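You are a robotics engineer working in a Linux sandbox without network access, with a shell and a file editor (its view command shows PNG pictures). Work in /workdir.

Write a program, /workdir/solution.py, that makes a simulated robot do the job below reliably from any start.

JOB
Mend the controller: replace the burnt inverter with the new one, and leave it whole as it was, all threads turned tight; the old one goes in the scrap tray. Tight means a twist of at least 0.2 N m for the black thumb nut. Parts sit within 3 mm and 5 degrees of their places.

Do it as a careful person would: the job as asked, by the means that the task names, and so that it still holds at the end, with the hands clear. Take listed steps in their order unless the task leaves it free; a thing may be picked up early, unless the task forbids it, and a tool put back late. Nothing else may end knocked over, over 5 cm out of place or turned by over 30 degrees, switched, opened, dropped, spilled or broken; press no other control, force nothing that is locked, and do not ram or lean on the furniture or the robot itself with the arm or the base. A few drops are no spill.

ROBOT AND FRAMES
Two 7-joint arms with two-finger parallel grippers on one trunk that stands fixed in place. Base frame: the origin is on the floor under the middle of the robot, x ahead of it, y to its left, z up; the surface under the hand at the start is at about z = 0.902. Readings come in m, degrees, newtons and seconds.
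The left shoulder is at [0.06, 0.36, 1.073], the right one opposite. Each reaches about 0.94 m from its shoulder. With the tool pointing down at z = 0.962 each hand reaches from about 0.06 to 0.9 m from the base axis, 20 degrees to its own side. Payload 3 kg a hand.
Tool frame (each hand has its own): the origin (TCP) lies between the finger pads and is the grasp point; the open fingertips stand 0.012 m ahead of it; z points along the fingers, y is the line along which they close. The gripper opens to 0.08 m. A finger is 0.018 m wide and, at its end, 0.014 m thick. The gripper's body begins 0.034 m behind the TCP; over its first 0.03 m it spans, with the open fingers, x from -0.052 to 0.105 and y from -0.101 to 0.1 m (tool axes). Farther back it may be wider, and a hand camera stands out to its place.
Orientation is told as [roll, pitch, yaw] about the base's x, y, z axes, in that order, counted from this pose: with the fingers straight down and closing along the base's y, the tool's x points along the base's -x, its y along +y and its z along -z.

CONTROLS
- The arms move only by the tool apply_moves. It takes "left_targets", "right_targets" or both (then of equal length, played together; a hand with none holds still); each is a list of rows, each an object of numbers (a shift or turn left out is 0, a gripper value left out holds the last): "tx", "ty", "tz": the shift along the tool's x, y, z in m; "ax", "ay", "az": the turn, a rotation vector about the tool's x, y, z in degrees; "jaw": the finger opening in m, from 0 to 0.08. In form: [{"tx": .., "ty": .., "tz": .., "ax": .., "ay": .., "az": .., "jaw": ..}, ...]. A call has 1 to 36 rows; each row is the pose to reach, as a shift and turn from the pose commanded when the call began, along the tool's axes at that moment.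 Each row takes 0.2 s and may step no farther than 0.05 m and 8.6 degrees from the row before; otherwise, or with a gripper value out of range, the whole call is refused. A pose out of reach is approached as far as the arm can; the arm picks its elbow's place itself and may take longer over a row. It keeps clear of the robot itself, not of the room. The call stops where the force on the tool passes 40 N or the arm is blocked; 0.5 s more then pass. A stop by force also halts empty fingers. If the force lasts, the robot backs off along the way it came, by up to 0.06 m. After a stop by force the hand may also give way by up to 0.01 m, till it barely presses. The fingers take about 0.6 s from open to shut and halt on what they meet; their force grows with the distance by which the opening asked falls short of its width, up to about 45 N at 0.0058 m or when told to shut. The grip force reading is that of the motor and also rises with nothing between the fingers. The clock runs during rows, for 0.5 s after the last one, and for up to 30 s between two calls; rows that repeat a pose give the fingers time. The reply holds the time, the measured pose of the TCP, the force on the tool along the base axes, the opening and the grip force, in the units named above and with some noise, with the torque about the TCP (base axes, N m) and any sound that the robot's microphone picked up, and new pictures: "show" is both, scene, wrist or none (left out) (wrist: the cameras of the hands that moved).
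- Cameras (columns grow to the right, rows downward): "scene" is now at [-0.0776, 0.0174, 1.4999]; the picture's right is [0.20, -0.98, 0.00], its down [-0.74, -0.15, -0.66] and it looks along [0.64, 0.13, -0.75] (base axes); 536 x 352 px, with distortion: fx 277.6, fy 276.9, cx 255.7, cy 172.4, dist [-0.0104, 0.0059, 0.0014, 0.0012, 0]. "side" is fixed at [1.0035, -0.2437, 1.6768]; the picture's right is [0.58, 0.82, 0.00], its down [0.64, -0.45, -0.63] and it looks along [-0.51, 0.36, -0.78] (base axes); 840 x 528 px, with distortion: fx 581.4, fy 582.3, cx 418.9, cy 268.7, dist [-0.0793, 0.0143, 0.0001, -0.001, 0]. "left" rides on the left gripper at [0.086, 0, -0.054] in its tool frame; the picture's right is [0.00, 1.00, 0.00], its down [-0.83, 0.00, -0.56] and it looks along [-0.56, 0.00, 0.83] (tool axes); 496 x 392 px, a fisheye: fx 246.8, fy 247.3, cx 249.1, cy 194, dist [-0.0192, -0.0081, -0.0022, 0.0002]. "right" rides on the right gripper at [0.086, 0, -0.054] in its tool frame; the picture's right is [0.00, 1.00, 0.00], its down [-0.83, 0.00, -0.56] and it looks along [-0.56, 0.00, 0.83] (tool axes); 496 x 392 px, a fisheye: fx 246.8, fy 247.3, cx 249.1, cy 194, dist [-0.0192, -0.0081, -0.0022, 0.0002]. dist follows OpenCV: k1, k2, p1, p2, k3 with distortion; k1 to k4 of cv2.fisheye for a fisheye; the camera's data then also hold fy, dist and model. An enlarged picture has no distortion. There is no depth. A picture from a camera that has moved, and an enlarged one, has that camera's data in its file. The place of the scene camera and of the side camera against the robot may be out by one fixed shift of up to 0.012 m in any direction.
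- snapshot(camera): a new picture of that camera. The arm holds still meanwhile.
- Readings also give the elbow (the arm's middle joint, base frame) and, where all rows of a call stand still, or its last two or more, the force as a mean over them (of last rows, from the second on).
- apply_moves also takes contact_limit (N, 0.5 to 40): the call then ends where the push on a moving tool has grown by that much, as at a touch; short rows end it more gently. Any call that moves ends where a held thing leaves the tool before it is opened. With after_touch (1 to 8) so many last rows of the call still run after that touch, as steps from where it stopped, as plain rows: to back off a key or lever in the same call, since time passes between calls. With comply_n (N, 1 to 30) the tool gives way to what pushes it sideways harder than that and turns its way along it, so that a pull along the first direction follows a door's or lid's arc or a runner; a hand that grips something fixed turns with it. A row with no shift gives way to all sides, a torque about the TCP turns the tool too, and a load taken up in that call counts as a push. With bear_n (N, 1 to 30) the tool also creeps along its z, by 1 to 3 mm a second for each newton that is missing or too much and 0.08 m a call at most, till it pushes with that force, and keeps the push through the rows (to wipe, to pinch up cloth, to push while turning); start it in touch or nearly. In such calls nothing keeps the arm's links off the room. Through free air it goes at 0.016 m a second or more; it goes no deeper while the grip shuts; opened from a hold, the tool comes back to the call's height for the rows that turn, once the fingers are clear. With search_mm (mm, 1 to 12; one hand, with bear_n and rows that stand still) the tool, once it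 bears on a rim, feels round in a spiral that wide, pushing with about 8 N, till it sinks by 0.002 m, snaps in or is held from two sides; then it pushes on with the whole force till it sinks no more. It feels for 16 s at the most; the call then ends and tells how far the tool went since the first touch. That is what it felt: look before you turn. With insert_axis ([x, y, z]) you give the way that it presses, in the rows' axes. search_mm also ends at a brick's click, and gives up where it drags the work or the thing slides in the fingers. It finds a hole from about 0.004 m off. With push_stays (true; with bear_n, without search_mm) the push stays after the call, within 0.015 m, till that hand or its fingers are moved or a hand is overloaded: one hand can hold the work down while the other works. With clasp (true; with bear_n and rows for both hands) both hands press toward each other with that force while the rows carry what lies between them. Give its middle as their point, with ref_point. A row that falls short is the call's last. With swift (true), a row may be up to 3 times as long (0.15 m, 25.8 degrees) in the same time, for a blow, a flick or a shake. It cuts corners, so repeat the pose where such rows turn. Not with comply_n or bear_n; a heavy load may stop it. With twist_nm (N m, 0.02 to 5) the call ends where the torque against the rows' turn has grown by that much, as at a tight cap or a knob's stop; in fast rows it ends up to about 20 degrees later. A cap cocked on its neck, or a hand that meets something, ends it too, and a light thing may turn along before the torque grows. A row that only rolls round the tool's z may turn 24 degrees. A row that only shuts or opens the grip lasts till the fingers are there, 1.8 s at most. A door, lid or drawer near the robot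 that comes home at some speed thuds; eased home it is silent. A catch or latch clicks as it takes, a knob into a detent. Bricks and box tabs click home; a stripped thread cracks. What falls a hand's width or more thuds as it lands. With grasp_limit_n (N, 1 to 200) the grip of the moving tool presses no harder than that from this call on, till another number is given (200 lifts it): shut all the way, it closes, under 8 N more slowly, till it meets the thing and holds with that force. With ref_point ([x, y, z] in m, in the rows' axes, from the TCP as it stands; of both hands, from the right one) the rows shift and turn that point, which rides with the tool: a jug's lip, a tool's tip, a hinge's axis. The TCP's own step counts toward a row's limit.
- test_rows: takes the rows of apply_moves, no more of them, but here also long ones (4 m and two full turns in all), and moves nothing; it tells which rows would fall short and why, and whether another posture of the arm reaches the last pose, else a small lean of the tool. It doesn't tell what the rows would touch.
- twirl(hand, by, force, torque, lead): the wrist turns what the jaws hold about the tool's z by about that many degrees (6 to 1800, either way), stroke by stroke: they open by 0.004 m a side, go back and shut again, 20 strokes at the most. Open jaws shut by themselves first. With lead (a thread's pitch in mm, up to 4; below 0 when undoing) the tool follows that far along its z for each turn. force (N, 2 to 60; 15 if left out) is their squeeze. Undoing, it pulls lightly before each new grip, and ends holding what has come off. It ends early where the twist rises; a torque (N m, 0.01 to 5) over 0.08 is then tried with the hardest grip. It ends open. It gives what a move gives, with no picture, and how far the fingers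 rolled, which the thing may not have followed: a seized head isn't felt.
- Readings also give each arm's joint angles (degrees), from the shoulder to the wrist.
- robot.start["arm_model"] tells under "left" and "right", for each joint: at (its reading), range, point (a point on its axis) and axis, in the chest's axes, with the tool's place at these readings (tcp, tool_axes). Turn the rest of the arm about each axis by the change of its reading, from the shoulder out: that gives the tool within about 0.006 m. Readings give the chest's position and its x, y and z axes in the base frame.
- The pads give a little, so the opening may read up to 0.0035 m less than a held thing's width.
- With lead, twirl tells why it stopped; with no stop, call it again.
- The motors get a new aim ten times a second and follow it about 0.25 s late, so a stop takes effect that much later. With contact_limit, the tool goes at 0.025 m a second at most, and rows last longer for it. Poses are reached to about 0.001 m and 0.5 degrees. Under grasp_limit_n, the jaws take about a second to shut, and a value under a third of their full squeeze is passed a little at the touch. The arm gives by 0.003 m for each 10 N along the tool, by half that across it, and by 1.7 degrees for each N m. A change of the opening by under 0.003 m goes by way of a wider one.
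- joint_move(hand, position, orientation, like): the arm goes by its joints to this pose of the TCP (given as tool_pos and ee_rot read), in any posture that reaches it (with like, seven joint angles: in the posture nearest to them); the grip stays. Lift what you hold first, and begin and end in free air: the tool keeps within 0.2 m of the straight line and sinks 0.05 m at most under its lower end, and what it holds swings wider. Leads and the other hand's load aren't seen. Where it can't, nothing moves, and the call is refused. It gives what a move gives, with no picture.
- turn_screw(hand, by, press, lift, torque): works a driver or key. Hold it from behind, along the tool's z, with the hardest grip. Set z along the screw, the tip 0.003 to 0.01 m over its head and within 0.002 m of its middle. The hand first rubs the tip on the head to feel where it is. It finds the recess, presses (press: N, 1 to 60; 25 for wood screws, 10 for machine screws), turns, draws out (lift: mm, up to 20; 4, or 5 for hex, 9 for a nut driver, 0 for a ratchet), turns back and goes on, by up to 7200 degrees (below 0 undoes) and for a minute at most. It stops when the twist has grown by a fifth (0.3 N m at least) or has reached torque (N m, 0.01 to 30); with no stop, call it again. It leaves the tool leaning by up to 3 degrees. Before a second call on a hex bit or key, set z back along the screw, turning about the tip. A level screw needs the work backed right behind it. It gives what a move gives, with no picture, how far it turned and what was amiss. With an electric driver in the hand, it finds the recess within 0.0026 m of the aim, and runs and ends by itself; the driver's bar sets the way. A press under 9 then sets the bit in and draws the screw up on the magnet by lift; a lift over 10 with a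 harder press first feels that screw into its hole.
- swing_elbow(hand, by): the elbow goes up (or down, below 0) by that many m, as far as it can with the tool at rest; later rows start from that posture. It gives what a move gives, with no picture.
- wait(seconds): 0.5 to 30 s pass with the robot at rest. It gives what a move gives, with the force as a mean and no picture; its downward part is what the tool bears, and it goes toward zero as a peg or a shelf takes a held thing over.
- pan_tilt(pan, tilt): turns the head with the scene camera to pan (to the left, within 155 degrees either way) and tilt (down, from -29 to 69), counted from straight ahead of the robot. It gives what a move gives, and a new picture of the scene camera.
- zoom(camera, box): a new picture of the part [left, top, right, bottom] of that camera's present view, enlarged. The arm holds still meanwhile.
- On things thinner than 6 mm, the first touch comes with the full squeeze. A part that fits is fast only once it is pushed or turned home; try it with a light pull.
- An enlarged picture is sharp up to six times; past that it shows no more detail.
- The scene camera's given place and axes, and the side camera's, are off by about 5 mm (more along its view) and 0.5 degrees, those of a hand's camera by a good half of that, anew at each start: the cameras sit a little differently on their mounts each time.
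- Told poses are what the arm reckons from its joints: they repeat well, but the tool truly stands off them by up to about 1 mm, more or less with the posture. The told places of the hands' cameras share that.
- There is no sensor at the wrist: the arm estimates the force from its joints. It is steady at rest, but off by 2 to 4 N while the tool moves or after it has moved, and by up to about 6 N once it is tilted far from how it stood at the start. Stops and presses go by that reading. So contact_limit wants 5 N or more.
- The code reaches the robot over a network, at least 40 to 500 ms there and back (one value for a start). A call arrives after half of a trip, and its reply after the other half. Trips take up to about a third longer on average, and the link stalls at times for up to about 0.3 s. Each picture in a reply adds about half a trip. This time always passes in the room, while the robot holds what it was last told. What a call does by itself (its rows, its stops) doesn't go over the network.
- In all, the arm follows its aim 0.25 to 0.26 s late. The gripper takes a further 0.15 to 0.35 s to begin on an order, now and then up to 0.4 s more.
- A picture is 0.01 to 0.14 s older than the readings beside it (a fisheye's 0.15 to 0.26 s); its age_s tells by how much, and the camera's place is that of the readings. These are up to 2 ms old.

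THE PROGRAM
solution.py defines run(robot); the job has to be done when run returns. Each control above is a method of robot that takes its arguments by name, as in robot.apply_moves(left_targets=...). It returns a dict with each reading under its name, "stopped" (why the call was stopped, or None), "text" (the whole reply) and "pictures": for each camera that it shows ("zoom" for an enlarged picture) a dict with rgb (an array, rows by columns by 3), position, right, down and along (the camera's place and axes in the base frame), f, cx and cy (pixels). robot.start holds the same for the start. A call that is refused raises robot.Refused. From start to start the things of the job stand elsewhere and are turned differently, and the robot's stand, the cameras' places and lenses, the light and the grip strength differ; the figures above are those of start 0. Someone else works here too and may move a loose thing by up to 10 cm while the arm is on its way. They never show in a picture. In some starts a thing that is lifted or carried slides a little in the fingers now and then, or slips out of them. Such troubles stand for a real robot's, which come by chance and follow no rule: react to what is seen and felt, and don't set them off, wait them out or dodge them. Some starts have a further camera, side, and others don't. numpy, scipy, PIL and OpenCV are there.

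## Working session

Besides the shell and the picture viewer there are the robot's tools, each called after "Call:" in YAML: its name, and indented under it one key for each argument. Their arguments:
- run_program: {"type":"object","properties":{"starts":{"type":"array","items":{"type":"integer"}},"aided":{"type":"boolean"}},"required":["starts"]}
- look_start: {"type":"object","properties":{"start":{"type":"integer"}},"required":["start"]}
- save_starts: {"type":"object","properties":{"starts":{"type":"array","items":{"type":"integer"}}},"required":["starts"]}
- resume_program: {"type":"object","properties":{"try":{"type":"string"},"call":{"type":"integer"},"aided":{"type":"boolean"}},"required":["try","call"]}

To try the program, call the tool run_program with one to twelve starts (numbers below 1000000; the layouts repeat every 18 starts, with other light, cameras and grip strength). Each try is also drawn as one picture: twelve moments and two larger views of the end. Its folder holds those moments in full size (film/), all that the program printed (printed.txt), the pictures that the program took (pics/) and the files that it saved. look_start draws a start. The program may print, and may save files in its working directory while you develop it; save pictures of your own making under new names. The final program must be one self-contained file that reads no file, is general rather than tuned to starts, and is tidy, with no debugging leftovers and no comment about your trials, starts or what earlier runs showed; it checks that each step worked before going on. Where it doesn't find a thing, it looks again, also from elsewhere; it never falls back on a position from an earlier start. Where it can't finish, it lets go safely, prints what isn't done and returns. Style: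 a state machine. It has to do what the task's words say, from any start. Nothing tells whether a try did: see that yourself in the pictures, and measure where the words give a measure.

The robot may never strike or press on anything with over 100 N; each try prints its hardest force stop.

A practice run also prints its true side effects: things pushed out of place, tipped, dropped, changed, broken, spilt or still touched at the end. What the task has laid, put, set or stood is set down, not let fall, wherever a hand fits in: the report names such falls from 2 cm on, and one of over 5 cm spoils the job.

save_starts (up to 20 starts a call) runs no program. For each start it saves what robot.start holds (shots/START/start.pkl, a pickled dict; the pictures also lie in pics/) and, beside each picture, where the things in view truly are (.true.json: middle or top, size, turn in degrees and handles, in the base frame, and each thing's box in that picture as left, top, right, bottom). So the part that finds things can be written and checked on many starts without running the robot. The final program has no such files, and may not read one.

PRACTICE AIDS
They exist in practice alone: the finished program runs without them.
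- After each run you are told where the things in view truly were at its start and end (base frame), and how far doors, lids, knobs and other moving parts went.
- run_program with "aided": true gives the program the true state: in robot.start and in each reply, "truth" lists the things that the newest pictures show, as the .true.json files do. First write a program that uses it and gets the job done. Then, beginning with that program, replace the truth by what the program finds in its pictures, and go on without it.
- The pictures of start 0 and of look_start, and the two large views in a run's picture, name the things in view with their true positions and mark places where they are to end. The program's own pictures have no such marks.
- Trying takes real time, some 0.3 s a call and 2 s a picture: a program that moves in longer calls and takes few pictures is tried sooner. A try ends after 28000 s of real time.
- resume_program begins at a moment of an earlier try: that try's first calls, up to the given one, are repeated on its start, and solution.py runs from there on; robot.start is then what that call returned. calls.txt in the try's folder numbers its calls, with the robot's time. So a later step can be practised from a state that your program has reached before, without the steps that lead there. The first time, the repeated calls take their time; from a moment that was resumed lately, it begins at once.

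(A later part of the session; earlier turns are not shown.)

```bash
cd /workdir && cat src/f_job.py
```

```text
# ---------------------------------------------------------------- the job

class Job(Worker):
    """The state machine. A state does what is still to do of its step, and names the next state."""

    PITCH = 1.25 * MM
    STROKE = 240           # a multiple of the 30 degrees between a nut's corners, which the pads' grooves take
    THREAD = 9 * MM        # a nut that has risen this far is free
    NUT_OPENING, STUD_OPENING = 0.036, 0.028
    LIGHT_GRIP = 14        # lets a nut follow its thread between the pads
    TIGHT, TIGHT_ENOUGH = 0.45, 0.32       # N m; well over what is asked, as the reading is coarse
    PLUG_PUSH = 24
    TRIES = 5

    def __init__(self, robot):
        self.base = Thing("controller", BASE)
        self.cover = Thing("cover", COVER, self.base, pose(UP * 51 * MM))
        self.nuts = [Thing("thumb nut", NUT, self.base, pose(np.array([end * STUD_X, 0, 85]) * MM))
                     for end in (1, -1)]
        self.burnt = Thing("burnt inverter", BURNT, self.base)
        self.sound = Thing("sound inverter", MODULE, self.base)
        self.spare = Thing("new inverter", MODULE, self.base)
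        self.tray, self.holder = Thing("scrap tray", TRAY), Thing("spares holder", HOLDER)
        super().__init__(robot, [self.base, self.cover, *self.nuts, self.burnt, self.sound, self.spare,
                                 self.tray, self.holder])
        self.first_pose, self.drawn_by, self.scrapped = None, np.zeros(3), False
        self.states = {"find the things": self.find_things,
                       "bring the controller within reach": self.draw_near,
                       "take the nuts off": self.remove_nuts,
                       "take the cover off": self.remove_cover,
                       "pull the burnt inverter": self.pull_burnt,
                       "put the burnt inverter in the scrap tray": self.scrap_burnt,
                       "plug the new inverter in": self.fit_spare,
                       "put the cover on": self.fit_cover,
                       "do the nuts up tight": self.fit_nuts,
                       "put the controller back": self.put_back}

    def run(self):
        """Steps through the states. After trouble it looks again and repeats the state."""
        pending, failures = list(self.states), 0
        while pending and failures < self.TRIES:
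            try:
                if failures:
                    self.clear_hands()
                    self.look_round()
                self.states[pending[0]]()
                pending, failures = pending[1:], 0
            except Trouble as trouble:
                print(f"{pending[0]}: {trouble}")
                failures += 1
        with contextlib.suppress(Trouble):
            self.clear_hands()
        print("Not done: " + "; ".join(pending) if pending else "The controller is mended.")

    def clear_hands(self):
        for arm in sorted(self.arms, key=lambda arm: arm.load is not None):
            if arm.load:
                with contextlib.suppress(Trouble):
                    self.put_aside(arm)
            if arm.load:
                arm.move(shifted(arm.pose, UP * (Bench.HEIGHT - arm.pose[2, 3])), step=4 * MM, touch=6)
            if apart(arm.pose, arm.parking) > 0.01:
                arm.let_go()
                arm.park()

    def look_round(self):
        loose = [self.cover, self.spare, *self.nuts]
        needed = [self.cover if self.cover.seated else self.base] + [part for part in loose if not part.seated]
        scrap = [self.tray] + [self.burnt] * (self.burnt.seat is not None and not self.burnt.seated)
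        if self.scrapped:
            self.survey(needed, also=[self.tray, self.holder])
        else:
            self.survey(needed + scrap, also=[self.holder])

    def work_spots(self):
        """Where the hands will need room."""
        return [self.spare.at, *place(self.base.pose, [(0.1, 0, 0), (-0.1, 0, 0)])]

    def lay_aside(self, thing):
        """Sees to it that a thing lies on the bench, clear of the controller."""
        low = thing.at[2] - thing.kind.hang(thing.pose) < Bench.HEIGHT + 20 * MM
        if not low or BASE.distance(self.base.pose, place(thing.pose, thing.kind.skin)).min() < 5 * MM:
            arm, goal = self.take(thing, shun=self.work_spots())
            self.set_down(arm, goal)
            self.locate(arm, thing, arm.pose)

    def is_home(self, thing, within, turned):
        turn = min(angle_between(thing.pose @ flip, thing.home) for flip in (np.eye(4), HALF_TURN))
        return length((thing.pose - thing.home)[:3, 3]) < within and turn < turned

    def in_socket(self, module):
        return self.is_home(module, 10 * MM, 15)

    # the states

    def find_things(self):
        if any(thing.pose is None for thing in (self.base, self.spare, self.tray)):
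            self.look_round()
        self.first_pose = self.base.pose

    def draw_near(self):
        if self.in_reach(self.base.pose, 6 * MM):
            return
        for distance, way in itertools.product(np.arange(10, 101, 5) * MM, (180, 150, -150, 120, -120)):
            goal = shifted(self.base.pose, level((0, 0, 0), way)[:3, 0] * distance)
            others = self.bench.solids(but=[self.base, self.cover, *self.nuts])
            points = np.vstack([self.bench.clutter] + [place(frame, kind.skin) for kind, frame in others])
            if BASE.distance(goal, points).min() > 8 * MM and self.in_reach(goal, 12 * MM):
                self.shift_controller(goal)
                return
        raise Trouble("the controller is out of reach")

    def remove_nuts(self):
        for nut in self.nuts:
            if self.on_stud(nut):
                self.put_aside(self.unscrew(nut), self.work_spots())
        for nut in self.nuts:
            self.lay_aside(nut)

    def remove_cover(self):
        self.lay_aside(self.cover)

    def pull_burnt(self):
        if self.burnt.seat is None:
            self.tell_modules()
        if not self.in_socket(self.burnt):
            return
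        self.burnt.seated = True
        plan = self.plan_pull(self.bench, self.burnt)
        if not plan:
            raise Trouble("the two hands find no room at the controller")
        puller, grip, hold = plan
        helper = self.other(puller)
        puller.park()
        self.locate(helper, self.base, self.base.pose @ hold)
        self.reach_round(helper, self.base.pose @ hold, self.STUD_OPENING)
        unloaded = helper.force()
        helper.jaws(0)
        if not 3 * MM < helper.width < 11 * MM:
            raise Trouble("the fingers did not close on the stud")
        pressed = helper.press(22, unloaded)
        away = 0.07 * (unit(self.burnt.at - helper.pose[:3, 3]) + unit(puller.shoulder - self.burnt.at))
        puller.travel(shifted(self.burnt.pose @ grip.frame, away))
        self.locate(puller, self.base, self.burnt.pose @ grip.frame)
        self.reach_round(puller, self.burnt.pose @ grip.frame, opening_for(grip))
        puller.seize(self.burnt, grip)
        puller.move(shifted(puller.pose, UP * 18 * MM), step=1.5 * MM)
        helper.ease_off(pressed)
        helper.jaws(self.STUD_OPENING)
        helper.move(helper.pose @ pose((0, 0, -0.06)))
        helper.park()

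    def scrap_burnt(self):
        if not any(arm.load for arm in self.arms) and self.in_tray(self.burnt):
            self.scrapped = True
            return
        arm = next((arm for arm in self.arms if arm.load), None) or self.take(self.burnt, self.tray_places())[0]
        if not self.plan_scrap(arm):
            self.put_aside(arm, shun=self.spare.at)
            arm = self.take(self.burnt, self.tray_places())[0]
        self.locate(arm, self.tray, self.plan_scrap(arm, must=True).goal @ inverse(arm.load_pose))
        self.set_down(arm, self.plan_scrap(arm, must=True).goal)
        self.locate(arm, self.tray, arm.pose)
        self.locate(arm, self.burnt, arm.pose)
        self.scrapped = self.in_tray(self.burnt)
        if not self.scrapped:
            raise Trouble("the burnt inverter is not in the tray")

    def fit_spare(self):
        if self.in_socket(self.spare):
            arm, _ = self.take(self.spare, [self.spare.pose])
            arm.move(shifted(arm.pose, -UP * 18 * MM), step=1.5 * MM, touch=self.PLUG_PUSH)
        else:
            arm, _ = self.take(self.spare, [self.spare.home])
            self.plug_in(arm)
        arm.let_go()
        self.check_home(arm, self.spare)

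    def fit_cover(self):
        if not self.is_home(self.cover, 2 * MM, 2):
            arm, _ = self.take(self.cover, [self.cover.home])
            self.locate(arm, self.base, self.cover.home @ inverse(arm.load_pose))
            self.slip_on(arm, self.cover.home, above=24 * MM, within=2.5 * MM)
            arm.let_go()
            self.check_home(arm, self.cover)
        self.cover.seated = True

    def fit_nuts(self):
        for nut in self.nuts:
            if not self.on_stud(nut):
                self.start_nut(nut)
            if not nut.seated:
                self.screw_down(nut)

    def put_back(self):
        if length(self.drawn_by) > 0.03 or angle_between(self.base.pose, self.first_pose) > 20:
            self.shift_controller(pose(self.base.at - self.drawn_by, turn_of(self.first_pose)))

    # the controller as a whole

    def in_reach(self, frame, margin):
        """Whether the arms could do their work with the controller there, or a little farther off."""
        base = Thing("controller", BASE)
        base.pose = shifted(frame, (margin, 0, 0))
        modules = [Thing("inverter", BURNT, base, seat) for seat in SOCKETS]
        studs = place(base.pose, np.array([(STUD_X, 0, 125), (-STUD_X, 0, 125)]) * MM)
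        return (all(self.handiest(stud).stretch(tool_pose(stud, 0)) < Arm.STRETCH for stud in studs)
                and all(self.plan_pull(Bench([base, *modules]), module) for module in modules))

    def shift_controller(self, goal):
        """Eases the shut controller along the bench by its cover."""
        target = goal @ self.cover.seat
        plans = [(arm.stretch(self.cover.pose @ grip.frame) + grip.cost / 50, arm, grip)
                 for arm, grip in itertools.product(self.arms, COVER.grips)
                 if abs(arm.roll(target @ grip.frame)) < 120]
        _, arm, grip = min(plans, key=lambda plan: plan[0])
        self.other(arm).park()
        self.locate(arm, self.cover, self.cover.pose @ grip.frame)
        self.reach_round(arm, self.cover.pose @ grip.frame, 0.08)
        arm.jaws(0)
        tool = target @ grip.frame
        tool[2, 3] = arm.pose[2, 3]
        arm.move(shifted(arm.pose, UP * 2 * MM), shifted(tool, UP * 2 * MM), tool, step=3 * MM)
        arm.let_go()
        self.drawn_by += goal[:3, 3] - self.base.at
        self.base.pose = goal
        self.locate(arm, self.cover, tool)

    def check_home(self, arm, part):
        """Measures a part and the controller in the same views."""
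        part.pose = part.home
        views = self.close_views(arm, arm.pose, part.at, part.kind.radius + 30 * MM, [part, self.base])
        if self.refit(part, [part.home], views, 3):
            for view in views:
                view.blockers.append((part.kind, part.pose))
            self.refit(self.base, [self.base.pose], views, 2)
            if self.is_home(part, 3 * MM, 5):
                part.seated = True
                return
        raise Trouble(f"the {part.name} does not sit in its place")

    def slip_on(self, arm, goal, above, within, push=6):
        """Lowers the load from just above its goal till it is nearly there, feeling round if it catches."""
        arm.travel(goal @ inverse(arm.load_pose))
        arm.measure_load()
        arm.travel(goal @ inverse(arm.load_pose))
        arm.lower(shifted(goal, UP * above) @ inverse(arm.load_pose))
        for offset in ((0, 0), *disc(2.4, sides=4), *disc(4.4, sides=8)):
            with contextlib.suppress(Trouble):      # down here a stud may be in the way
                arm.measure_load()
            tool = goal @ pose(np.append(offset, 0) * MM) @ inverse(arm.load_pose)
            arm.settle(shifted(tool, UP * above), 0.3 * MM)
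            arm.move(shifted(tool, -UP * (2 * MM + push * Arm.GIVE[2])), step=1.5 * MM, touch=push)
            if arm.pose[2, 3] - tool[2, 3] < within:
                return
            arm.move(shifted(tool, UP * above))
        raise Trouble(f"the {arm.load.name} does not go into its place")

    # the inverters

    def tell_modules(self):
        """Sees which inverter is the burnt one, and which way the sound one's label reads."""
        arm = self.handiest(self.base.at)
        self.other(arm).park()
        tools = [self.base.pose @ tool_pose(UP * 0.14, yaw, lean) for yaw in (90, -90) for lean in (0, 15, 30)]
        views = self.locate(arm, self.base, min(tools, key=arm.strain))
        scorch = [likeness(BURNT, self.base.pose @ seat, 1, views) for seat in SOCKETS]
        if abs(scorch[0] - scorch[1]) < 0.2:
            raise Trouble("it is not clear which inverter is burnt")
        self.burnt.seat, self.sound.seat = SOCKETS if scorch[0] > scorch[1] else SOCKETS[::-1]
        self.spare.seat = self.burnt.seat
        self.burnt.seated = self.sound.seated = True
        self.lettering = label_patch(views[0], self.sound.pose)

    def plan_pull(self, bench, module):
        """The arm and grip for an inverter, and the other hand's hold on a stud, well apart; or None."""
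        base = module.carrier.pose
        pulls = Planner(bench, module, itertools.product(self.arms, module.kind.grips)).holds(module.pose)
        holds = [tool_pose(np.array([end * STUD_X, 0, STUD_TOP - 11]) * MM, yaw, lean)
                 for end in (1, -1) for yaw in range(0, 360, 15) for lean in (-50, -40, -30, 30, 40, 50)]
        options = []
        for helper in self.arms:
            easy = [(helper.strain(base @ hold), hold) for hold in holds]
            easy = [(strain, hold, helper.skeleton(base @ hold)) for strain, hold in easy if strain < np.inf]
            for pull in (pull for pull in pulls if pull.arm is not helper):
                tool = module.pose @ pull.grip.frame
                bones = np.vstack([pull.arm.skeleton(stop) for stop in (tool, pull.arm.raised(tool))])
                gaps = [(distance.cdist(bones, others).min(), strain, hold) for strain, hold, others in easy]
                options += [(pull.cost + strain / 2 - 30 * gap, pull, hold) for gap, strain, hold in gaps if gap > Arm.GAP]
        for _, pull, hold in sorted(options, key=lambda option: option[0]):
            beside = [(hand_shape(55), shifted(module.pose @ pull.grip.frame, UP * rise)) for rise in (0, 0.03, 0.06)]
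            if bench.leaves_room(base @ hold, self.STUD_OPENING, beside=beside):
                return pull.arm, pull.grip, hold
        return None

    def tray_places(self):
        floor = [place(self.tray.pose, np.array([x, 0, -13]) * MM) for x in (0, 20, -20)]
        return [BURNT.resting(BURNT.rests[0], spot, yaw) for spot in floor for yaw in range(0, 360, 30)]

    def plan_scrap(self, arm, must=False):
        holds = [Plan(0, arm, Grip(inverse(arm.load_pose), arm.width, 0), arm.pose @ arm.load_pose)]
        plan = Planner(self.bench, self.burnt, []).carry(holds, self.tray_places())
        if must and not plan:
            raise Trouble("the scrap tray is out of reach")
        return plan

    def in_tray(self, thing):
        return (abs(place(inverse(self.tray.pose), thing.at)) < np.array([58, 48, 18]) * MM).all()

    def plug_in(self, arm):
        socket = self.spare.home
        views = self.close_views(arm, socket @ inverse(arm.load_pose), socket[:3, 3] - UP * 12 * MM, 0.06, [self.base])
        if not self.refit(self.base, [self.base.pose], views, 3):
            raise Trouble("the controller is not where it was")
        self.slip_on(arm, self.spare.home, above=14 * MM, within=4.5 * MM, push=self.PLUG_PUSH)

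    # the thumb nuts

    def on_stud(self, nut):
        return apart(nut.pose, nut.home) < 10 * MM and -8 * MM < nut.at[2] - nut.home[2, 3] < 15 * MM

    def nut_tool(self, arm, nut, way):
        """The upright grasp on two corners of a nut from which a stroke in this way begins."""
        yaw = arm.middle_yaw(nut.at) - way * self.STROKE / 2
        return tool_pose(nut.at + UP * 8 * MM, yaw + wrap(heading(nut.pose[:, 0]) - yaw, 30))

    def locate_nut(self, arm, nut, tool):
        """Measures the cover and a nut on its stud in the same views."""
        views = self.close_views(arm, tool, nut.at, 40 * MM, [self.base, self.cover, nut])
        offset = inverse(self.cover.pose) @ nut.pose
        if not (self.refit(self.cover, [self.cover.pose], views, 3)
                and self.refit(nut, [self.cover.pose @ offset], views, 2) and self.on_stud(nut)):
            raise Trouble("the nut is not where it was")

    def reach_nut(self, nut, way):
        arm = self.handiest(nut.at)
        self.other(arm).park()
        nut.unseat()
        self.locate_nut(arm, nut, self.nut_tool(arm, nut, way))
        self.reach_round(arm, self.nut_tool(arm, nut, way), self.NUT_OPENING + 5 * MM)
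        return arm

    def stroke(self, arm, back, turn, rise, grip):
        """Opens, rolls back, grips, and turns; angles count anticlockwise from above."""
        rows = [row(STILL, jaw=self.NUT_OPENING)] * bool(back)
        rows += [row((0, 0, 0, 0, 0, -yaw)) for yaw in rolls(0, back)]
        rows += [row((0, 0, 0, 0, 0, -back), jaw=0.0)]
        rows += [row((0, 0, -rise * (yaw - back) / turn, 0, 0, -yaw)) for yaw in rolls(back, back + turn)]
        arm.play(rows, grasp_limit_n=grip)
        if abs(arm.width - 24.5 * MM) > 3 * MM:
            raise Trouble("the fingers did not close on the nut")

    def grip_hard(self, arm):
        """Grips a nut hard and presses on it, so that the controller does not turn along."""
        unloaded = arm.force()
        self.stroke(arm, 0, 0, 0, FULL_GRIP)
        return arm.press(20, unloaded)

    def unscrew(self, nut):
        """Ends with the nut in the hand, above its stud."""
        arm = self.reach_nut(nut, 1)
        lead = self.PITCH * self.STROKE / 360
        pressed = self.grip_hard(arm)
        arm.play([row((0, 0, 0, 0, 0, -yaw)) for yaw in range(6, 91, 6)])
        arm.ease_off(pressed)
        self.stroke(arm, -90, self.STROKE, lead, self.LIGHT_GRIP)
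        to_go = self.THREAD - max(0.0, nut.at[2] - nut.home[2, 3] - 1.5 * MM)
        for strokes, rise in ((int(to_go / lead), lead), (2, 0), (2, 0)):
            for _ in range(strokes):
                self.stroke(arm, -self.STROKE, self.STROKE, rise, self.LIGHT_GRIP)
            if self.comes_free(arm, nut):
                arm.seize(nut, NUT.grips[0])
                arm.rise()
                return arm
        raise Trouble("the nut does not come off its stud")

    def cover_in_sight(self, arm, nut):
        """Where the cover seems to be, from the hand that holds a nut; it may have turned about that."""
        blockers = self.bench.solids(but=[self.cover, self.base, nut]) + [(NUT, arm.pose @ inverse(NUT.grips[0].frame))]
        views = arm.zoom((nut.at + self.cover.at) / 2, 0.07, blockers)
        turned = [level(nut.at, yaw) @ shifted(self.cover.pose, -nut.at) for yaw in (-18, -12, -6, 6)]
        return best_fit(COVER, around(self.cover.pose, 7 * MM) + turned, views, (3, 3, 0, 0, 0, 3))[0]

    def comes_free(self, arm, nut):
        """Lifts a nut a little; if the cover is felt or seen to follow, lowers it again."""
        arm.jaws(0)
        start, before = arm.pose, self.cover_in_sight(arm, nut)
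        held_fast = arm.move(shifted(start, UP * 8 * MM), step=MM, touch=6)
        if not held_fast and apart(before, self.cover_in_sight(arm, nut)) < 2 * MM:
            return True
        arm.move(start, step=2 * MM, touch=8)
        return False

    def start_nut(self, nut):
        """Slips a nut over its stud's tip, down to the thread."""
        seats = [nut.home @ flip @ level(UP * 0, yaw) for yaw in range(0, 360, 30)
                 for flip in (np.eye(4), pose(turn=(180, 0, 0)))]
        arm, goal = self.take(nut, seats)
        tip = shifted(nut.home, UP * 11 * MM)
        views = self.close_views(arm, shifted(goal, UP * 0.045) @ inverse(arm.load_pose), tip[:3, 3], 35 * MM,
                                 [self.base, self.cover])
        if not self.refit(self.cover, [self.cover.pose], views, 2):
            raise Trouble("the controller is not where it was")
        tip, match = fit_edges(STUD, shifted(nut.home, UP * 11 * MM), views, (0.6, 0.6, 0.4, 0, 0, 0))
        goal[:3, 3] = tip[:3, 3] - UP * 4 * MM
        self.slip_on(arm, goal, above=15 * MM, within=5 * MM, push=5)
        arm.let_go()

    def screw_down(self, nut):
        """Runs a nut down lightly to just over the cover, and then turns it tight."""
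        arm = self.reach_nut(nut, -1)
        loose_turn = 360 * (nut.at[2] - nut.home[2, 3] - 0.9 * MM) / self.PITCH
        back = 0
        while loose_turn > 30:
            turn = min(self.STROKE, loose_turn)
            self.stroke(arm, back, -turn, -self.PITCH * turn / 360, self.LIGHT_GRIP)
            back, loose_turn = turn, loose_turn - turn
        tight = any(self.tighten(arm, nut, back) for back in (back, *[self.STROKE] * 3))
        arm.let_go()
        nut.pose = nut.home
        self.locate_nut(arm, nut, arm.pose)
        if not tight or nut.at[2] - nut.home[2, 3] > 1.5 * MM:
            raise Trouble("the nut is not tight on the cover")
        nut.seated = True

    def tighten(self, arm, nut, back):
        """One stroke in small steps with the hardest grip; tells whether the nut came tight in it."""
        arm.play([row(STILL, jaw=self.NUT_OPENING)] + [row((0, 0, 0, 0, 0, -yaw)) for yaw in rolls(0, back)])
        untwisted = arm.twist()
        pressed = self.grip_hard(arm)
        cover, narrowest, step, tight = self.cover_in_sight(arm, nut), arm.width, self.STROKE / 36, False
        for count in range(36):
            arm.play([row((0, 0, self.PITCH * step / 360, 0, 0, step))])
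            narrowest = min(narrowest, arm.width)
            slipping = arm.width > narrowest + 0.7 * MM      # the corners wedge the pads apart
            if slipping or arm.read("moment")[2] - untwisted > 0.2 or count % 6 == 5:
                dragging = angle_between(cover, self.cover_in_sight(arm, nut)) > 2.5
                tight = arm.twist() - untwisted > (self.TIGHT_ENOUGH if slipping or dragging else self.TIGHT)
                if tight or dragging:
                    break
        arm.ease_off(pressed)
        return tight


def run(robot):
    Job(robot).run()
```

```bash
cd /workdir && cat src/e_work.py
```

```text
# ---------------------------------------------------------------- finding and moving things

Plan = collections.namedtuple("Plan", "cost arm grip goal")
PLAY = 17 * MM      # the fingers come down this much wider than the thing


def opening_for(grip):
    return min(0.08, grip.width + PLAY)


class Planner:
    """Chooses the arm and the grip with which one thing gets from pose to pose."""

    def __init__(self, bench, thing, choices):
        self.bench, self.thing, self.choices, self.checked = bench, thing, list(choices), {}

    def strain(self, arm, grip, frame):
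        tool = frame @ grip.frame
        return arm.strain(tool, tool[2, 3] - frame[2, 3] + self.thing.kind.hang(frame))

    def has_room(self, grip, frame):
        key = (id(grip), frame.tobytes())
        if key not in self.checked:
            self.checked[key] = self.bench.leaves_room(frame @ grip.frame, opening_for(grip), [self.thing])
        return self.checked[key]

    def holds(self, frame):
        """The ways to hold the thing at a pose, the easiest first."""
        plans = [Plan(grip.cost + self.strain(arm, grip, frame), arm, grip, frame) for arm, grip in self.choices]
        return sorted((plan for plan in plans if plan.cost < np.inf and self.has_room(plan.grip, frame)),
                      key=lambda plan: plan.cost)

    def carry(self, holds, goals):
        """The easiest of the holds that also works at one of the goals, or None."""
        plans = [Plan(cost + self.strain(arm, grip, goal) + angle_between(start, goal) / 300, arm, grip, goal)
                 for cost, arm, grip, start in holds for goal in goals]
        plans = sorted((plan for plan in plans if plan.cost < np.inf), key=lambda plan: plan.cost)
        return next((plan for plan in plans if self.has_room(plan.grip, plan.goal)), None)

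    def detour(self, holds, goals):
        """A plan that sets the thing down where a better grip can be had, or None."""
        kind, near = self.thing.kind, np.array([0.62, self.thing.at[1] / 2, 0])
        last_holds = [plan for goal in goals[:4] for plan in self.holds(goal)[:12]]
        places = self.bench.free_places(self.thing, kind.rests[:1], {plan.arm for plan in holds}, near)
        for poses in itertools.islice(places, 0, 100 * bool(goals), 5):
            legs = [(self.carry(holds, [stop]), stop) for stop in poses]
            legs = [(first, self.carry(last_holds, [stop])) for first, stop in legs if first]
            plans = [first._replace(cost=first.cost + second.cost) for first, second in legs if second]
            if plans:
                return min(plans, key=lambda plan: plan.cost)
        rests = [rest for rest in kind.rests if rest[2, 2] > self.thing.pose[2, 2] + 0.5] or kind.rests
        return self.aside(holds, rests, near) or self.aside(holds, kind.rests, near)

    def aside(self, holds, rests, near, shun=()):
        """A plan that sets the thing down on a bare spot, or None."""
        holds = [plan for plan in holds if any((rest @ plan.grip.frame)[2, 2] < -0.45 for rest in rests)][:24]
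        places = self.bench.free_places(self.thing, rests, {plan.arm for plan in holds}, near, shun)
        return next(filter(None, (self.carry(holds, poses) for poses in places)), None) if holds else None


class Worker:
    """Looks for things, takes them and sets them down."""

    LOOKOUTS = [((0.76, 0.21, 0.30), -125, 15), ((0.56, 0.26, 0.32), -80, 10),      # for the left hand
                ((0.70, 0.17, 0.22), -90, 5), ((0.58, 0.20, 0.22), -10, 25), ((0.80, 0.20, 0.22), -170, 30)]

    def __init__(self, robot, things):
        link = Link(robot)
        self.arms = [Arm(link, "left"), Arm(link, "right")]
        self.bench = Bench(things)
        self.lettering = None

    def other(self, arm):
        return self.arms[arm is self.arms[0]]

    def handiest(self, at):
        return min(self.arms, key=lambda arm: length(at - arm.shoulder))

    def survey(self, needed, also=()):
        """Charts the bench from above, and finds the things anew, from more places if need be."""
        views, missing = [], {thing: thing.pose for thing in (*needed, *also)}
        for (x, y, z), yaw, lean in self.LOOKOUTS:
            for arm in self.arms:
                if arm.width < 0.075:
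                    arm.jaws(0.08)
                arm.travel(tool_pose((x, arm.side * y, Bench.HEIGHT + z), arm.side * yaw, lean))
                arm.calibrate()
                views.append(arm.snapshot())
                arm.mat = views[-1].mat = self.bench.mat_colour(views[-1])
            if len(views) > 2:
                self.bench.chart(views)
                for thing in missing:
                    thing.pose = None
                missing = {thing: last for thing, last in missing.items() if not self.confirm(thing, last)}
                missing = {thing: last for thing, last in missing.items() if not self.find(thing, last, views)}
                if not set(missing) & set(needed):
                    break
        self.bench.chart(views)
        for thing in needed:
            if thing in missing:
                raise Trouble(f"the {thing.name} is not to be seen")

    def far_views(self, thing, centre):
        blockers = self.bench.solids(but=[thing])
        return [view for arm in self.arms for view in arm.zoom(centre, thing.kind.radius + 25 * MM, blockers)]

    def confirm(self, thing, last):
        """Looks whether a thing is still where it was; one that was lost may be back on its seat."""
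        guess = thing.home if last is None else last
        return guess is not None and self.refit(thing, [guess], self.far_views(thing, guess[:3, 3]), 5)

    def find(self, thing, last, views):
        for spot in self.bench.sightings(thing, views, 6):
            guesses = [thing.resting(rest, spot, yaw) for rest in thing.kind.rests for yaw in range(0, 180, 20)]
            if self.refit(thing, guesses, self.far_views(thing, guesses[0][:3, 3]), 8):
                if last is not None and angle_between(thing.pose, last) > angle_between(thing.pose @ HALF_TURN, last):
                    thing.pose = thing.pose @ HALF_TURN
                return True
        return False

    def refit(self, thing, guesses, views, doubt):
        """Takes the thing's pose from the views if they show it within some mm of a guess."""
        kind = thing.kind
        swing = np.degrees(MM / kind.radius)
        if len(guesses) == 1:
            guesses = around(guesses[0], 2.5 * doubt * MM)
        frame, alike = best_fit(kind, guesses, views, (doubt, doubt, 2, 0, 0, min(12, doubt * swing)))
        if not thing.seated and kind.grips:
            tilted, more_alike = best_fit(kind, [frame], views, (3, 3, 5, 3 * swing, 3 * swing, 2 * swing))
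            if more_alike > 1.25 * alike:
                frame, alike = tilted, more_alike
        taken = any(shape is kind and length((other - frame)[:3, 3]) < 10 * MM
                    for shape, other in self.bench.solids(but=[thing]))
        if alike < kind.likeness or taken:
            return False
        thing.pose = shifted(frame, UP * max(0.0, Bench.HEIGHT - 1.5 * MM + kind.hang(frame) - frame[2, 3]))
        return True

    def close_views(self, arm, tool, centre, radius, but):
        """Views of a ball from two places; the hand ends above the given pose."""
        hover = arm.raised(tool, arm.hang(tool) + 10 * MM)
        other = self.other(arm)
        asides = [shifted(hover, level((0, 0, 0), way)[:3, :3] @ (0.07, 0, 0.02)) for way in range(0, 360, 30)]
        asides.sort(key=lambda aside: length(((aside @ arm.mount)[:3, 3] - centre)[:2]))
        asides = (aside for aside in asides
                  if arm.strain(aside) < np.inf and arm.gap_to(other, aside) > Arm.GAP + 0.02
                  and self.bench.leaves_room(aside, arm.width, beside=other.solids(other.pose)))
        views = []
        for stop in (*itertools.islice(asides, 1), hover):
            arm.travel(stop)
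            views += arm.zoom(centre, radius, self.bench.solids(but))
        return views

    def locate(self, arm, thing, tool):
        """Measures a thing's pose closely; the hand ends above the given pose."""
        views = self.close_views(arm, tool, thing.at, thing.kind.radius + 10 * MM, [thing])
        if not self.refit(thing, [thing.pose], views, 3):
            raise Trouble(f"the {thing.name} is not where it was")
        if thing.kind is MODULE and not thing.seated and thing.pose[2, 2] > 0.7:
            if not reads_same_way(label_patch(views[0], thing.pose), self.lettering):
                thing.pose = thing.pose @ HALF_TURN
        return views

    def reach_round(self, arm, tool, opening):
        """Brings the open fingers from above to a grasp pose."""
        if abs(arm.width - opening) > 3 * MM:
            arm.jaws(opening)
        before = tool @ pose((0, 0, -20 * MM))
        arm.travel(before)
        arm.lower(before, tool)
        arm.settle(tool)

    def plan_take(self, thing, arms, goals, shun):
        """A plan for one of these arms, and whether it leads straight to a goal."""
        planner = Planner(self.bench, thing, itertools.product(self.arms, thing.kind.grips))
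        holds = [plan for plan in planner.holds(thing.pose) if plan.arm in arms]
        plan = planner.carry(holds, goals) if goals else planner.aside(holds, thing.kind.rests[:1], thing.at, shun)
        return (plan, True) if plan else (planner.detour(holds, goals) if holds else None, False)

    def take(self, thing, goals=(), shun=()):
        """Grips a thing in a way that suits one of the goals, or a bare spot; gives the arm and the goal.

        Where no grip suits both ends, the thing is set down and gripped anew on the way.
        """
        for _ in range(4):
            plan, _ = self.plan_take(thing, self.arms, goals, shun)
            arm = plan.arm if plan else self.handiest(thing.at)
            self.other(arm).park()
            self.locate(arm, thing, thing.pose @ plan.grip.frame if plan else arm.viewpoint(thing.at))
            plan, direct = self.plan_take(thing, [arm], goals, shun)
            if plan:
                self.reach_round(arm, thing.pose @ plan.grip.frame, opening_for(plan.grip))
                arm.seize(thing, plan.grip)
                if direct:
                    return arm, plan.goal
                self.set_down(arm, plan.goal)
        raise Trouble(f"the {thing.name} cannot be gripped as it must be")

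    def set_down(self, arm, goal):
        arm.travel(goal @ inverse(arm.load_pose))
        with contextlib.suppress(Trouble):
            arm.measure_load()
        tool = goal @ inverse(arm.load_pose)
        arm.lower(shifted(tool, UP * 7 * MM))
        arm.move(shifted(tool, -UP * 4 * MM), step=MM, touch=5)
        arm.let_go()

    def put_aside(self, arm, shun=()):
        """Sets the load down on a bare spot, upright if the grip allows."""
        thing, frame = arm.load, arm.pose @ arm.load_pose
        holds = [Plan(0, arm, Grip(inverse(arm.load_pose), arm.width, 0), frame)]
        planner = Planner(self.bench, thing, [])
        near = frame[:3, 3] + 0.15 * (arm.shoulder - frame[:3, 3])
        plan = (planner.aside(holds, thing.kind.rests[:1], near, shun)
                or planner.aside(holds, thing.kind.rests, near, shun))
        if not plan:
            raise Trouble(f"there is no room to set the {thing.name} down")
        self.set_down(arm, plan.goal)
        self.locate(arm, thing, arm.pose)
```

```bash
cd /workdir && cat src/d_arm.py
```

```text
# ---------------------------------------------------------------- the arms

FULL_GRIP = 200
STILL = np.zeros(6)


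def row(step, **jaw):
    return dict(zip(("tx", "ty", "tz", "ax", "ay", "az"), map(float, step)), **jaw)


def rolls(start, end):
    """Angles, a row apart, for a roll about the tool's axis."""
    return np.linspace(start, end, int(np.ceil(abs(end - start) / 24)) + 1)[1:]


class Link:
    """The robot, with its latest readings."""

    def __init__(self, robot):
        self.robot, self.readings = robot, dict(robot.start)

    def call(self, control, **arguments):
        try:
            reply = getattr(self.robot, control)(**arguments)
        except self.robot.Refused as refusal:
            raise Trouble(f"{control} was refused: {refusal}") from refusal
        self.readings.update(reply)
        return reply


class Arm:
    UPPER, FORE = 0.327, 0.393      # from the elbow to the shoulder and to the wrist
    CRANK = np.radians(12)          # the forearm's axis passes outside the elbow
    STRETCH = 0.705        # shoulder to wrist, with the elbow still a little bent
    WRIST_BACK = 0.207     # the wrist lies this far behind the TCP ...
    WRIST_ASIDE = 0.088    # ... and this far off the tool's axis
    GAP = 0.19             # the least distance between the two arms' skeletons
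    ROLL = 150             # usable roll to each side of the last joint's middle
    GIVE = np.array([0.15, 0.15, 0.3]) * MM             # for each newton, along the tool's axes
    FREE_AIR = Bench.HEIGHT + (STUD_TOP + 14) * MM      # hands and loads travel above this

    def __init__(self, link, name):
        self.link, self.name = link, name
        self.side = 1 if name == "left" else -1
        model, picture = link.readings["arm_model"][name], link.readings["pictures"][name]
        self.shoulder = np.add(link.readings["chest position"], model["point"][0])
        self.roll_middle = np.mean(model["range"][6])
        self.easy_posture = [float(angle) for angle in model["at"]]
        self.parking = tool_pose((0.48, self.side * 0.36, Bench.HEIGHT + 0.32), -45 * self.side)
        self.lens = View(picture, inverse(self.pose) @ camera_frame(picture))
        self.mount, self.mount_match, self.mat = self.lens.frame, 0.0, None
        self.load = self.load_pose = self.load_width = None

    # readings

    def read(self, what):
        return np.array(self.link.readings[f"{self.name}_{what}"], float)

    @property
    def pose(self):
        turn = Rotation.from_euler("xyz", self.read("ee_rot"), degrees=True)
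        return pose(self.read("tool_pos"), turn.as_rotvec(degrees=True)) @ FINGERS_DOWN

    @property
    def width(self):
        return float(self.read("width"))

    def solids(self, tool):
        """The hand and its load with the tool at a pose."""
        load = [(self.load.kind, tool @ self.load_pose)] if self.load else []
        return [(hand_shape(round(self.width / MM)), tool), *load]

    def force(self):
        """The mean force at rest."""
        self.link.call("wait", seconds=0.8)
        return self.read("wrist_force")

    def twist(self):
        """The mean torque about the vertical, at rest."""
        return np.mean([self.link.call("wait", seconds=0.5)[f"{self.name}_moment"][2] for _ in range(5)])

    # reach

    def hub(self, tool):
        """From the shoulder to where the wrist joins the tool's axis."""
        return tool[:3, 3] - self.WRIST_BACK * tool[:3, 2] - self.shoulder

    def stretch(self, tool):
        hub = self.hub(tool)
        along = hub @ tool[:3, 2]
        return np.hypot(length(hub - along * tool[:3, 2]) - self.WRIST_ASIDE, along)

    def forearm(self, tool):
        """Where the forearm ends and where it points, with the elbow up."""
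        hub, axis = self.hub(tool), tool[:3, 2]
        way = unit(hub * (1, 1, 0)) - 0.2 * UP
        for _ in range(2):
            wrist = hub - self.WRIST_ASIDE * unit(way - (way @ axis) * axis)
            span, line = length(wrist), unit(wrist)
            bend = self.CRANK + np.arccos(min(1, (span ** 2 + self.FORE ** 2 - self.UPPER ** 2) / (2 * span * self.FORE)))
            way = np.cos(bend) * line - np.sin(bend) * unit(UP - line[2] * line)
        return self.shoulder + wrist, way

    def skeleton(self, tool):
        """Points along the middle of the forearm and the wrist."""
        (wrist, way), hub = self.forearm(tool), self.shoulder + self.hub(tool)
        return np.vstack([np.linspace(wrist - self.FORE * way, wrist, 9), np.linspace(wrist, hub, 3),
                          np.linspace(hub - 0.04 * tool[:3, 2], hub + 0.06 * tool[:3, 2], 3)])

    def gap_to(self, other, tool):
        return distance.cdist(self.skeleton(tool), other.skeleton(other.pose)).min()

    def roll(self, tool):
        """The tool's roll from the middle of its range, counted like a yaw."""
        return wrap(heading(-self.forearm(tool)[1] @ tool[:3, :3]) - self.side * self.roll_middle)

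    def middle_yaw(self, at):
        return heading(at - self.shoulder) + self.side * self.roll_middle

    def viewpoint(self, at):
        """An easy pose from which the camera looks outward at a point."""
        way = (at - self.shoulder) * (1, 1, 0)
        return tool_pose(at - unit(way) * max(0.0, length(way) - 0.72), heading(way) - self.side * 150, 0)

    def raised(self, tool, hang=0.0):
        """The pose straight above, where the hand and a load hanging so far under the TCP are free."""
        hang = max(hang, -(hand_shape(80).corners @ tool[2, :3]).min())
        return shifted(tool, UP * max(0.0, self.FREE_AIR + hang - tool[2, 3]))

    def strain(self, tool, hang=0.0):
        """How awkward a pose is, together with the lift from it; infinite if it is out of reach."""
        lean = np.degrees(np.arccos(np.clip(-tool[2, 2], -1, 1)))
        if lean > 65 or not 0.33 < (stretch := self.stretch(self.raised(tool, hang))) < self.STRETCH:
            return np.inf
        roll, straight = abs(self.roll(tool)), self.forearm(tool)[1] @ tool[:3, 2]
        if roll > self.ROLL or straight > 0.93:
            return np.inf
        return lean / 40 + 15 * max(0.0, stretch - 0.65) + 0.6 * (roll / self.ROLL) ** 4 + 2 * max(0.0, straight - 0.7)

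    # moves

    def play(self, rows, **options):
        """Plays rows and tells whether they ended at a touch."""
        stopped = self.link.call("apply_moves", **{f"{self.name}_targets": rows}, **options)["stopped"]
        if self.load and self.width < self.load_width - 6 * MM:
            name, self.load = self.load.name, None
            raise Trouble(f"the {name} slipped out of the fingers")
        if stopped and "contact_limit" not in options:
            raise Trouble(stopped)
        return bool(stopped)

    def jaws(self, width, force=FULL_GRIP):
        self.play([row(STILL, jaw=float(min(width, 0.08)))], grasp_limit_n=force)

    def path(self, goals, step):
        """Poses, a row apart, through the goals; the roll goes the way that the joint allows."""
        start = self.pose
        roll = self.side * (self.read("joint angles")[6] - self.roll_middle)
        for goal in goals:
            (tilt0, yaw0), (tilt1, yaw1) = (tilt_and_yaw(end @ FINGERS_DOWN) for end in (start, goal))
            sweep = self.roll(goal) - roll + heading(self.hub(goal)) - heading(self.hub(start))
            sweep += wrap(yaw1 - yaw0 - sweep)
            if abs(wrap(sweep)) < 20 and apart(start, goal) < 0.03:
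                sweep = wrap(sweep)
            else:
                roll = self.roll(goal)
            shift = goal[:3, 3] - start[:3, 3]
            count = int(max(length(shift) / step, np.hypot(sweep, length(tilt1 - tilt0)) / 6.5)) + 1
            for part in np.arange(1, count + 1) / count:
                yield (pose(start[:3, 3] + part * shift, tilt0 + part * (tilt1 - tilt0))
                       @ tool_pose((0, 0, 0), yaw0 + part * sweep))
            start = goal

    def move(self, *goals, step=0.03, touch=None):
        """Moves through the goals. With touch (N), tells whether the tool met something."""
        options = {"contact_limit": touch} if touch else {}
        todo = [*self.path(goals, step), goals[-1], goals[-1]]
        while todo:
            origin, rows = inverse(self.pose), []
            while todo and len(rows) < 36 and angle_between(self.pose, todo[0]) < 175:
                change = origin @ todo.pop(0)
                rows.append(row([*change[:3, 3], *turn_of(change)]))
            if self.play(rows, **options):
                return True
        return False

    def settle(self, goal, within=0.4 * MM):
        for _ in range(3):
            if length((self.pose - goal)[:3, 3]) > within or angle_between(self.pose, goal) > 0.5:
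                self.move(goal)

    def hang(self, tool):
        if not self.load:
            return 0.0
        frame = tool @ self.load_pose
        return tool[2, 3] - frame[2, 3] + self.load.kind.hang(frame)

    def rise(self):
        goal = self.raised(self.pose, self.hang(self.pose))
        if goal[2, 3] - self.pose[2, 3] > 3 * MM:
            self.move(goal, step=0.012)

    def travel(self, tool):
        """Goes through the free air to the pose above this one."""
        self.rise()
        self.lift_elbow()
        goal = self.raised(tool, self.hang(tool))
        way = [self.raised(between, self.hang(between)) for between in self.path([goal], 0.028)]
        self.move(*way)
        if length((self.pose - goal)[:3, 3]) > 6 * MM or angle_between(self.pose, goal) > 4:
            raise Trouble(f"the {self.name} arm falls short of its goal")

    def lower(self, *goals):
        if self.move(*goals, step=5 * MM, touch=7):
            raise Trouble(f"the {self.name} hand met something on its way down")

    def press(self, newtons, unloaded):
        """Bears straight down on what the fingers hold; gives the shift that this took."""
        total = np.zeros(3)
        for _ in range(3):
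            missing = newtons * UP - (self.force() - unloaded)
            if length(missing) < 3.5 or length(total) > 10 * MM:
                break
            shift = -self.GIVE * (missing @ self.pose[:3, :3])
            self.play([row([*shift * part, 0, 0, 0]) for part in (0.33, 0.67, 1)])
            total += self.pose[:3, :3] @ shift
        return total

    def ease_off(self, shift):
        self.play([row([*-shift @ self.pose[:3, :3] * part, 0, 0, 0]) for part in (0.5, 1)])

    def seize(self, thing, grip):
        self.jaws(0)
        if abs(self.width + MM - grip.width) > 3 * MM:
            raise Trouble(f"the fingers did not close on the {thing.name}")
        self.load, self.load_pose, self.load_width = thing, inverse(grip.frame), self.width
        thing.unseat()
        thing.pose = None

    def let_go(self):
        """Opens a little and draws the fingers out."""
        if self.load:
            self.load.pose, self.load = self.pose @ self.load_pose, None
        self.jaws(self.width + 12 * MM)
        back = self.pose @ pose((0, 0, -20 * MM))
        self.move(back, self.raised(back), step=0.012)

    def lift_elbow(self):
        """Long rolls make the elbow sink to the side; the plans count on it being up."""
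        sideways = unit(np.cross(self.forearm(self.pose)[0] - self.shoulder, UP))
        if abs((self.read("elbow") - self.shoulder) @ sideways) > 0.06:
            with contextlib.suppress(Trouble):
                self.link.call("swing_elbow", hand=self.name, by=0.2)

    def park(self):
        """Goes out of the other arm's way."""
        if apart(self.pose, self.parking) > 0.01:
            self.rise()
            self.move(self.parking, step=0.045)

    # the hand's camera

    def snapshot(self):
        picture = self.link.call("snapshot", camera=self.name)["pictures"][self.name]
        return View(picture, self.pose @ self.mount, self.solids(self.pose), self.mat)

    def enlarged(self, centre, radius):
        """An enlarged picture of a ball given in tool axes, or None if it is out of the picture."""
        pixel, size = self.lens.project(centre), self.lens.size
        if not self.lens.shows(centre):
            return None
        half = np.clip(self.lens.focal[0] * radius / length(centre - self.lens.eye), 35, 150)
        pixel = np.clip(pixel, half, size - half)
        box = [int(side) for side in (*pixel - half, *pixel + half)]
        return self.link.call("zoom", camera=self.name, box=box)["pictures"]["zoom"]

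    def zoom(self, centre, radius, blockers):
        """A list with an enlarged view of a ball, empty if that is out of the picture."""
        picture = self.enlarged(place(inverse(self.pose), centre), radius)
        blockers = self.solids(self.pose) + blockers
        return [View(picture, self.pose @ self.mount, blockers, self.mat)] if picture else []

    def calibrate(self):
        """Finds how the camera sits on the hand from where it sees the open fingertips."""
        if self.mount_match > 0.65:
            return
        tips = [np.array([0, side * (self.width / 2 + 7 * MM), 0]) for side in (1, -1)]
        views = [View(self.enlarged(tip, 20 * MM), self.lens.frame) for tip in tips]
        error, match = fit_edges(finger_shape(self.width), np.eye(4), views, (2.8, 2.8, 2.8, 0.12, 0.12, 0.12))
        if match > self.mount_match:
            self.mount, self.mount_match = inverse(error) @ self.lens.frame, match

    def measure_load(self):
        """Finds how the load sits in the fingers now."""
        kind = self.load.kind
        picture = self.enlarged(np.array([max(0.0, kind.radius - 0.05), 0, 5 * MM]), kind.radius + 6 * MM)
        views = [View(picture, self.mount, self.solids(np.eye(4))[:1], self.mat)]
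        swing = np.degrees(MM / kind.radius)
        spread = (2, 0.4, 2, 0.5, 1.5 * swing, 8 if kind is NUT else 0.5)
        slides = [pose((x * MM, 0, z * MM), (0, turn * swing, 0)) @ self.load_pose
                  for x, z, turn in ((0, 0, 0), (0, 5, 0), (4, 2, 0), (-4, 2, 0), (0, 2, 5), (0, 2, -5))]
        frame, alike = best_fit(kind, slides, views, spread)
        if alike < kind.likeness:
            raise Trouble(f"the {self.load.name} is not seen in the fingers as it should be")
        self.load_pose = frame
```

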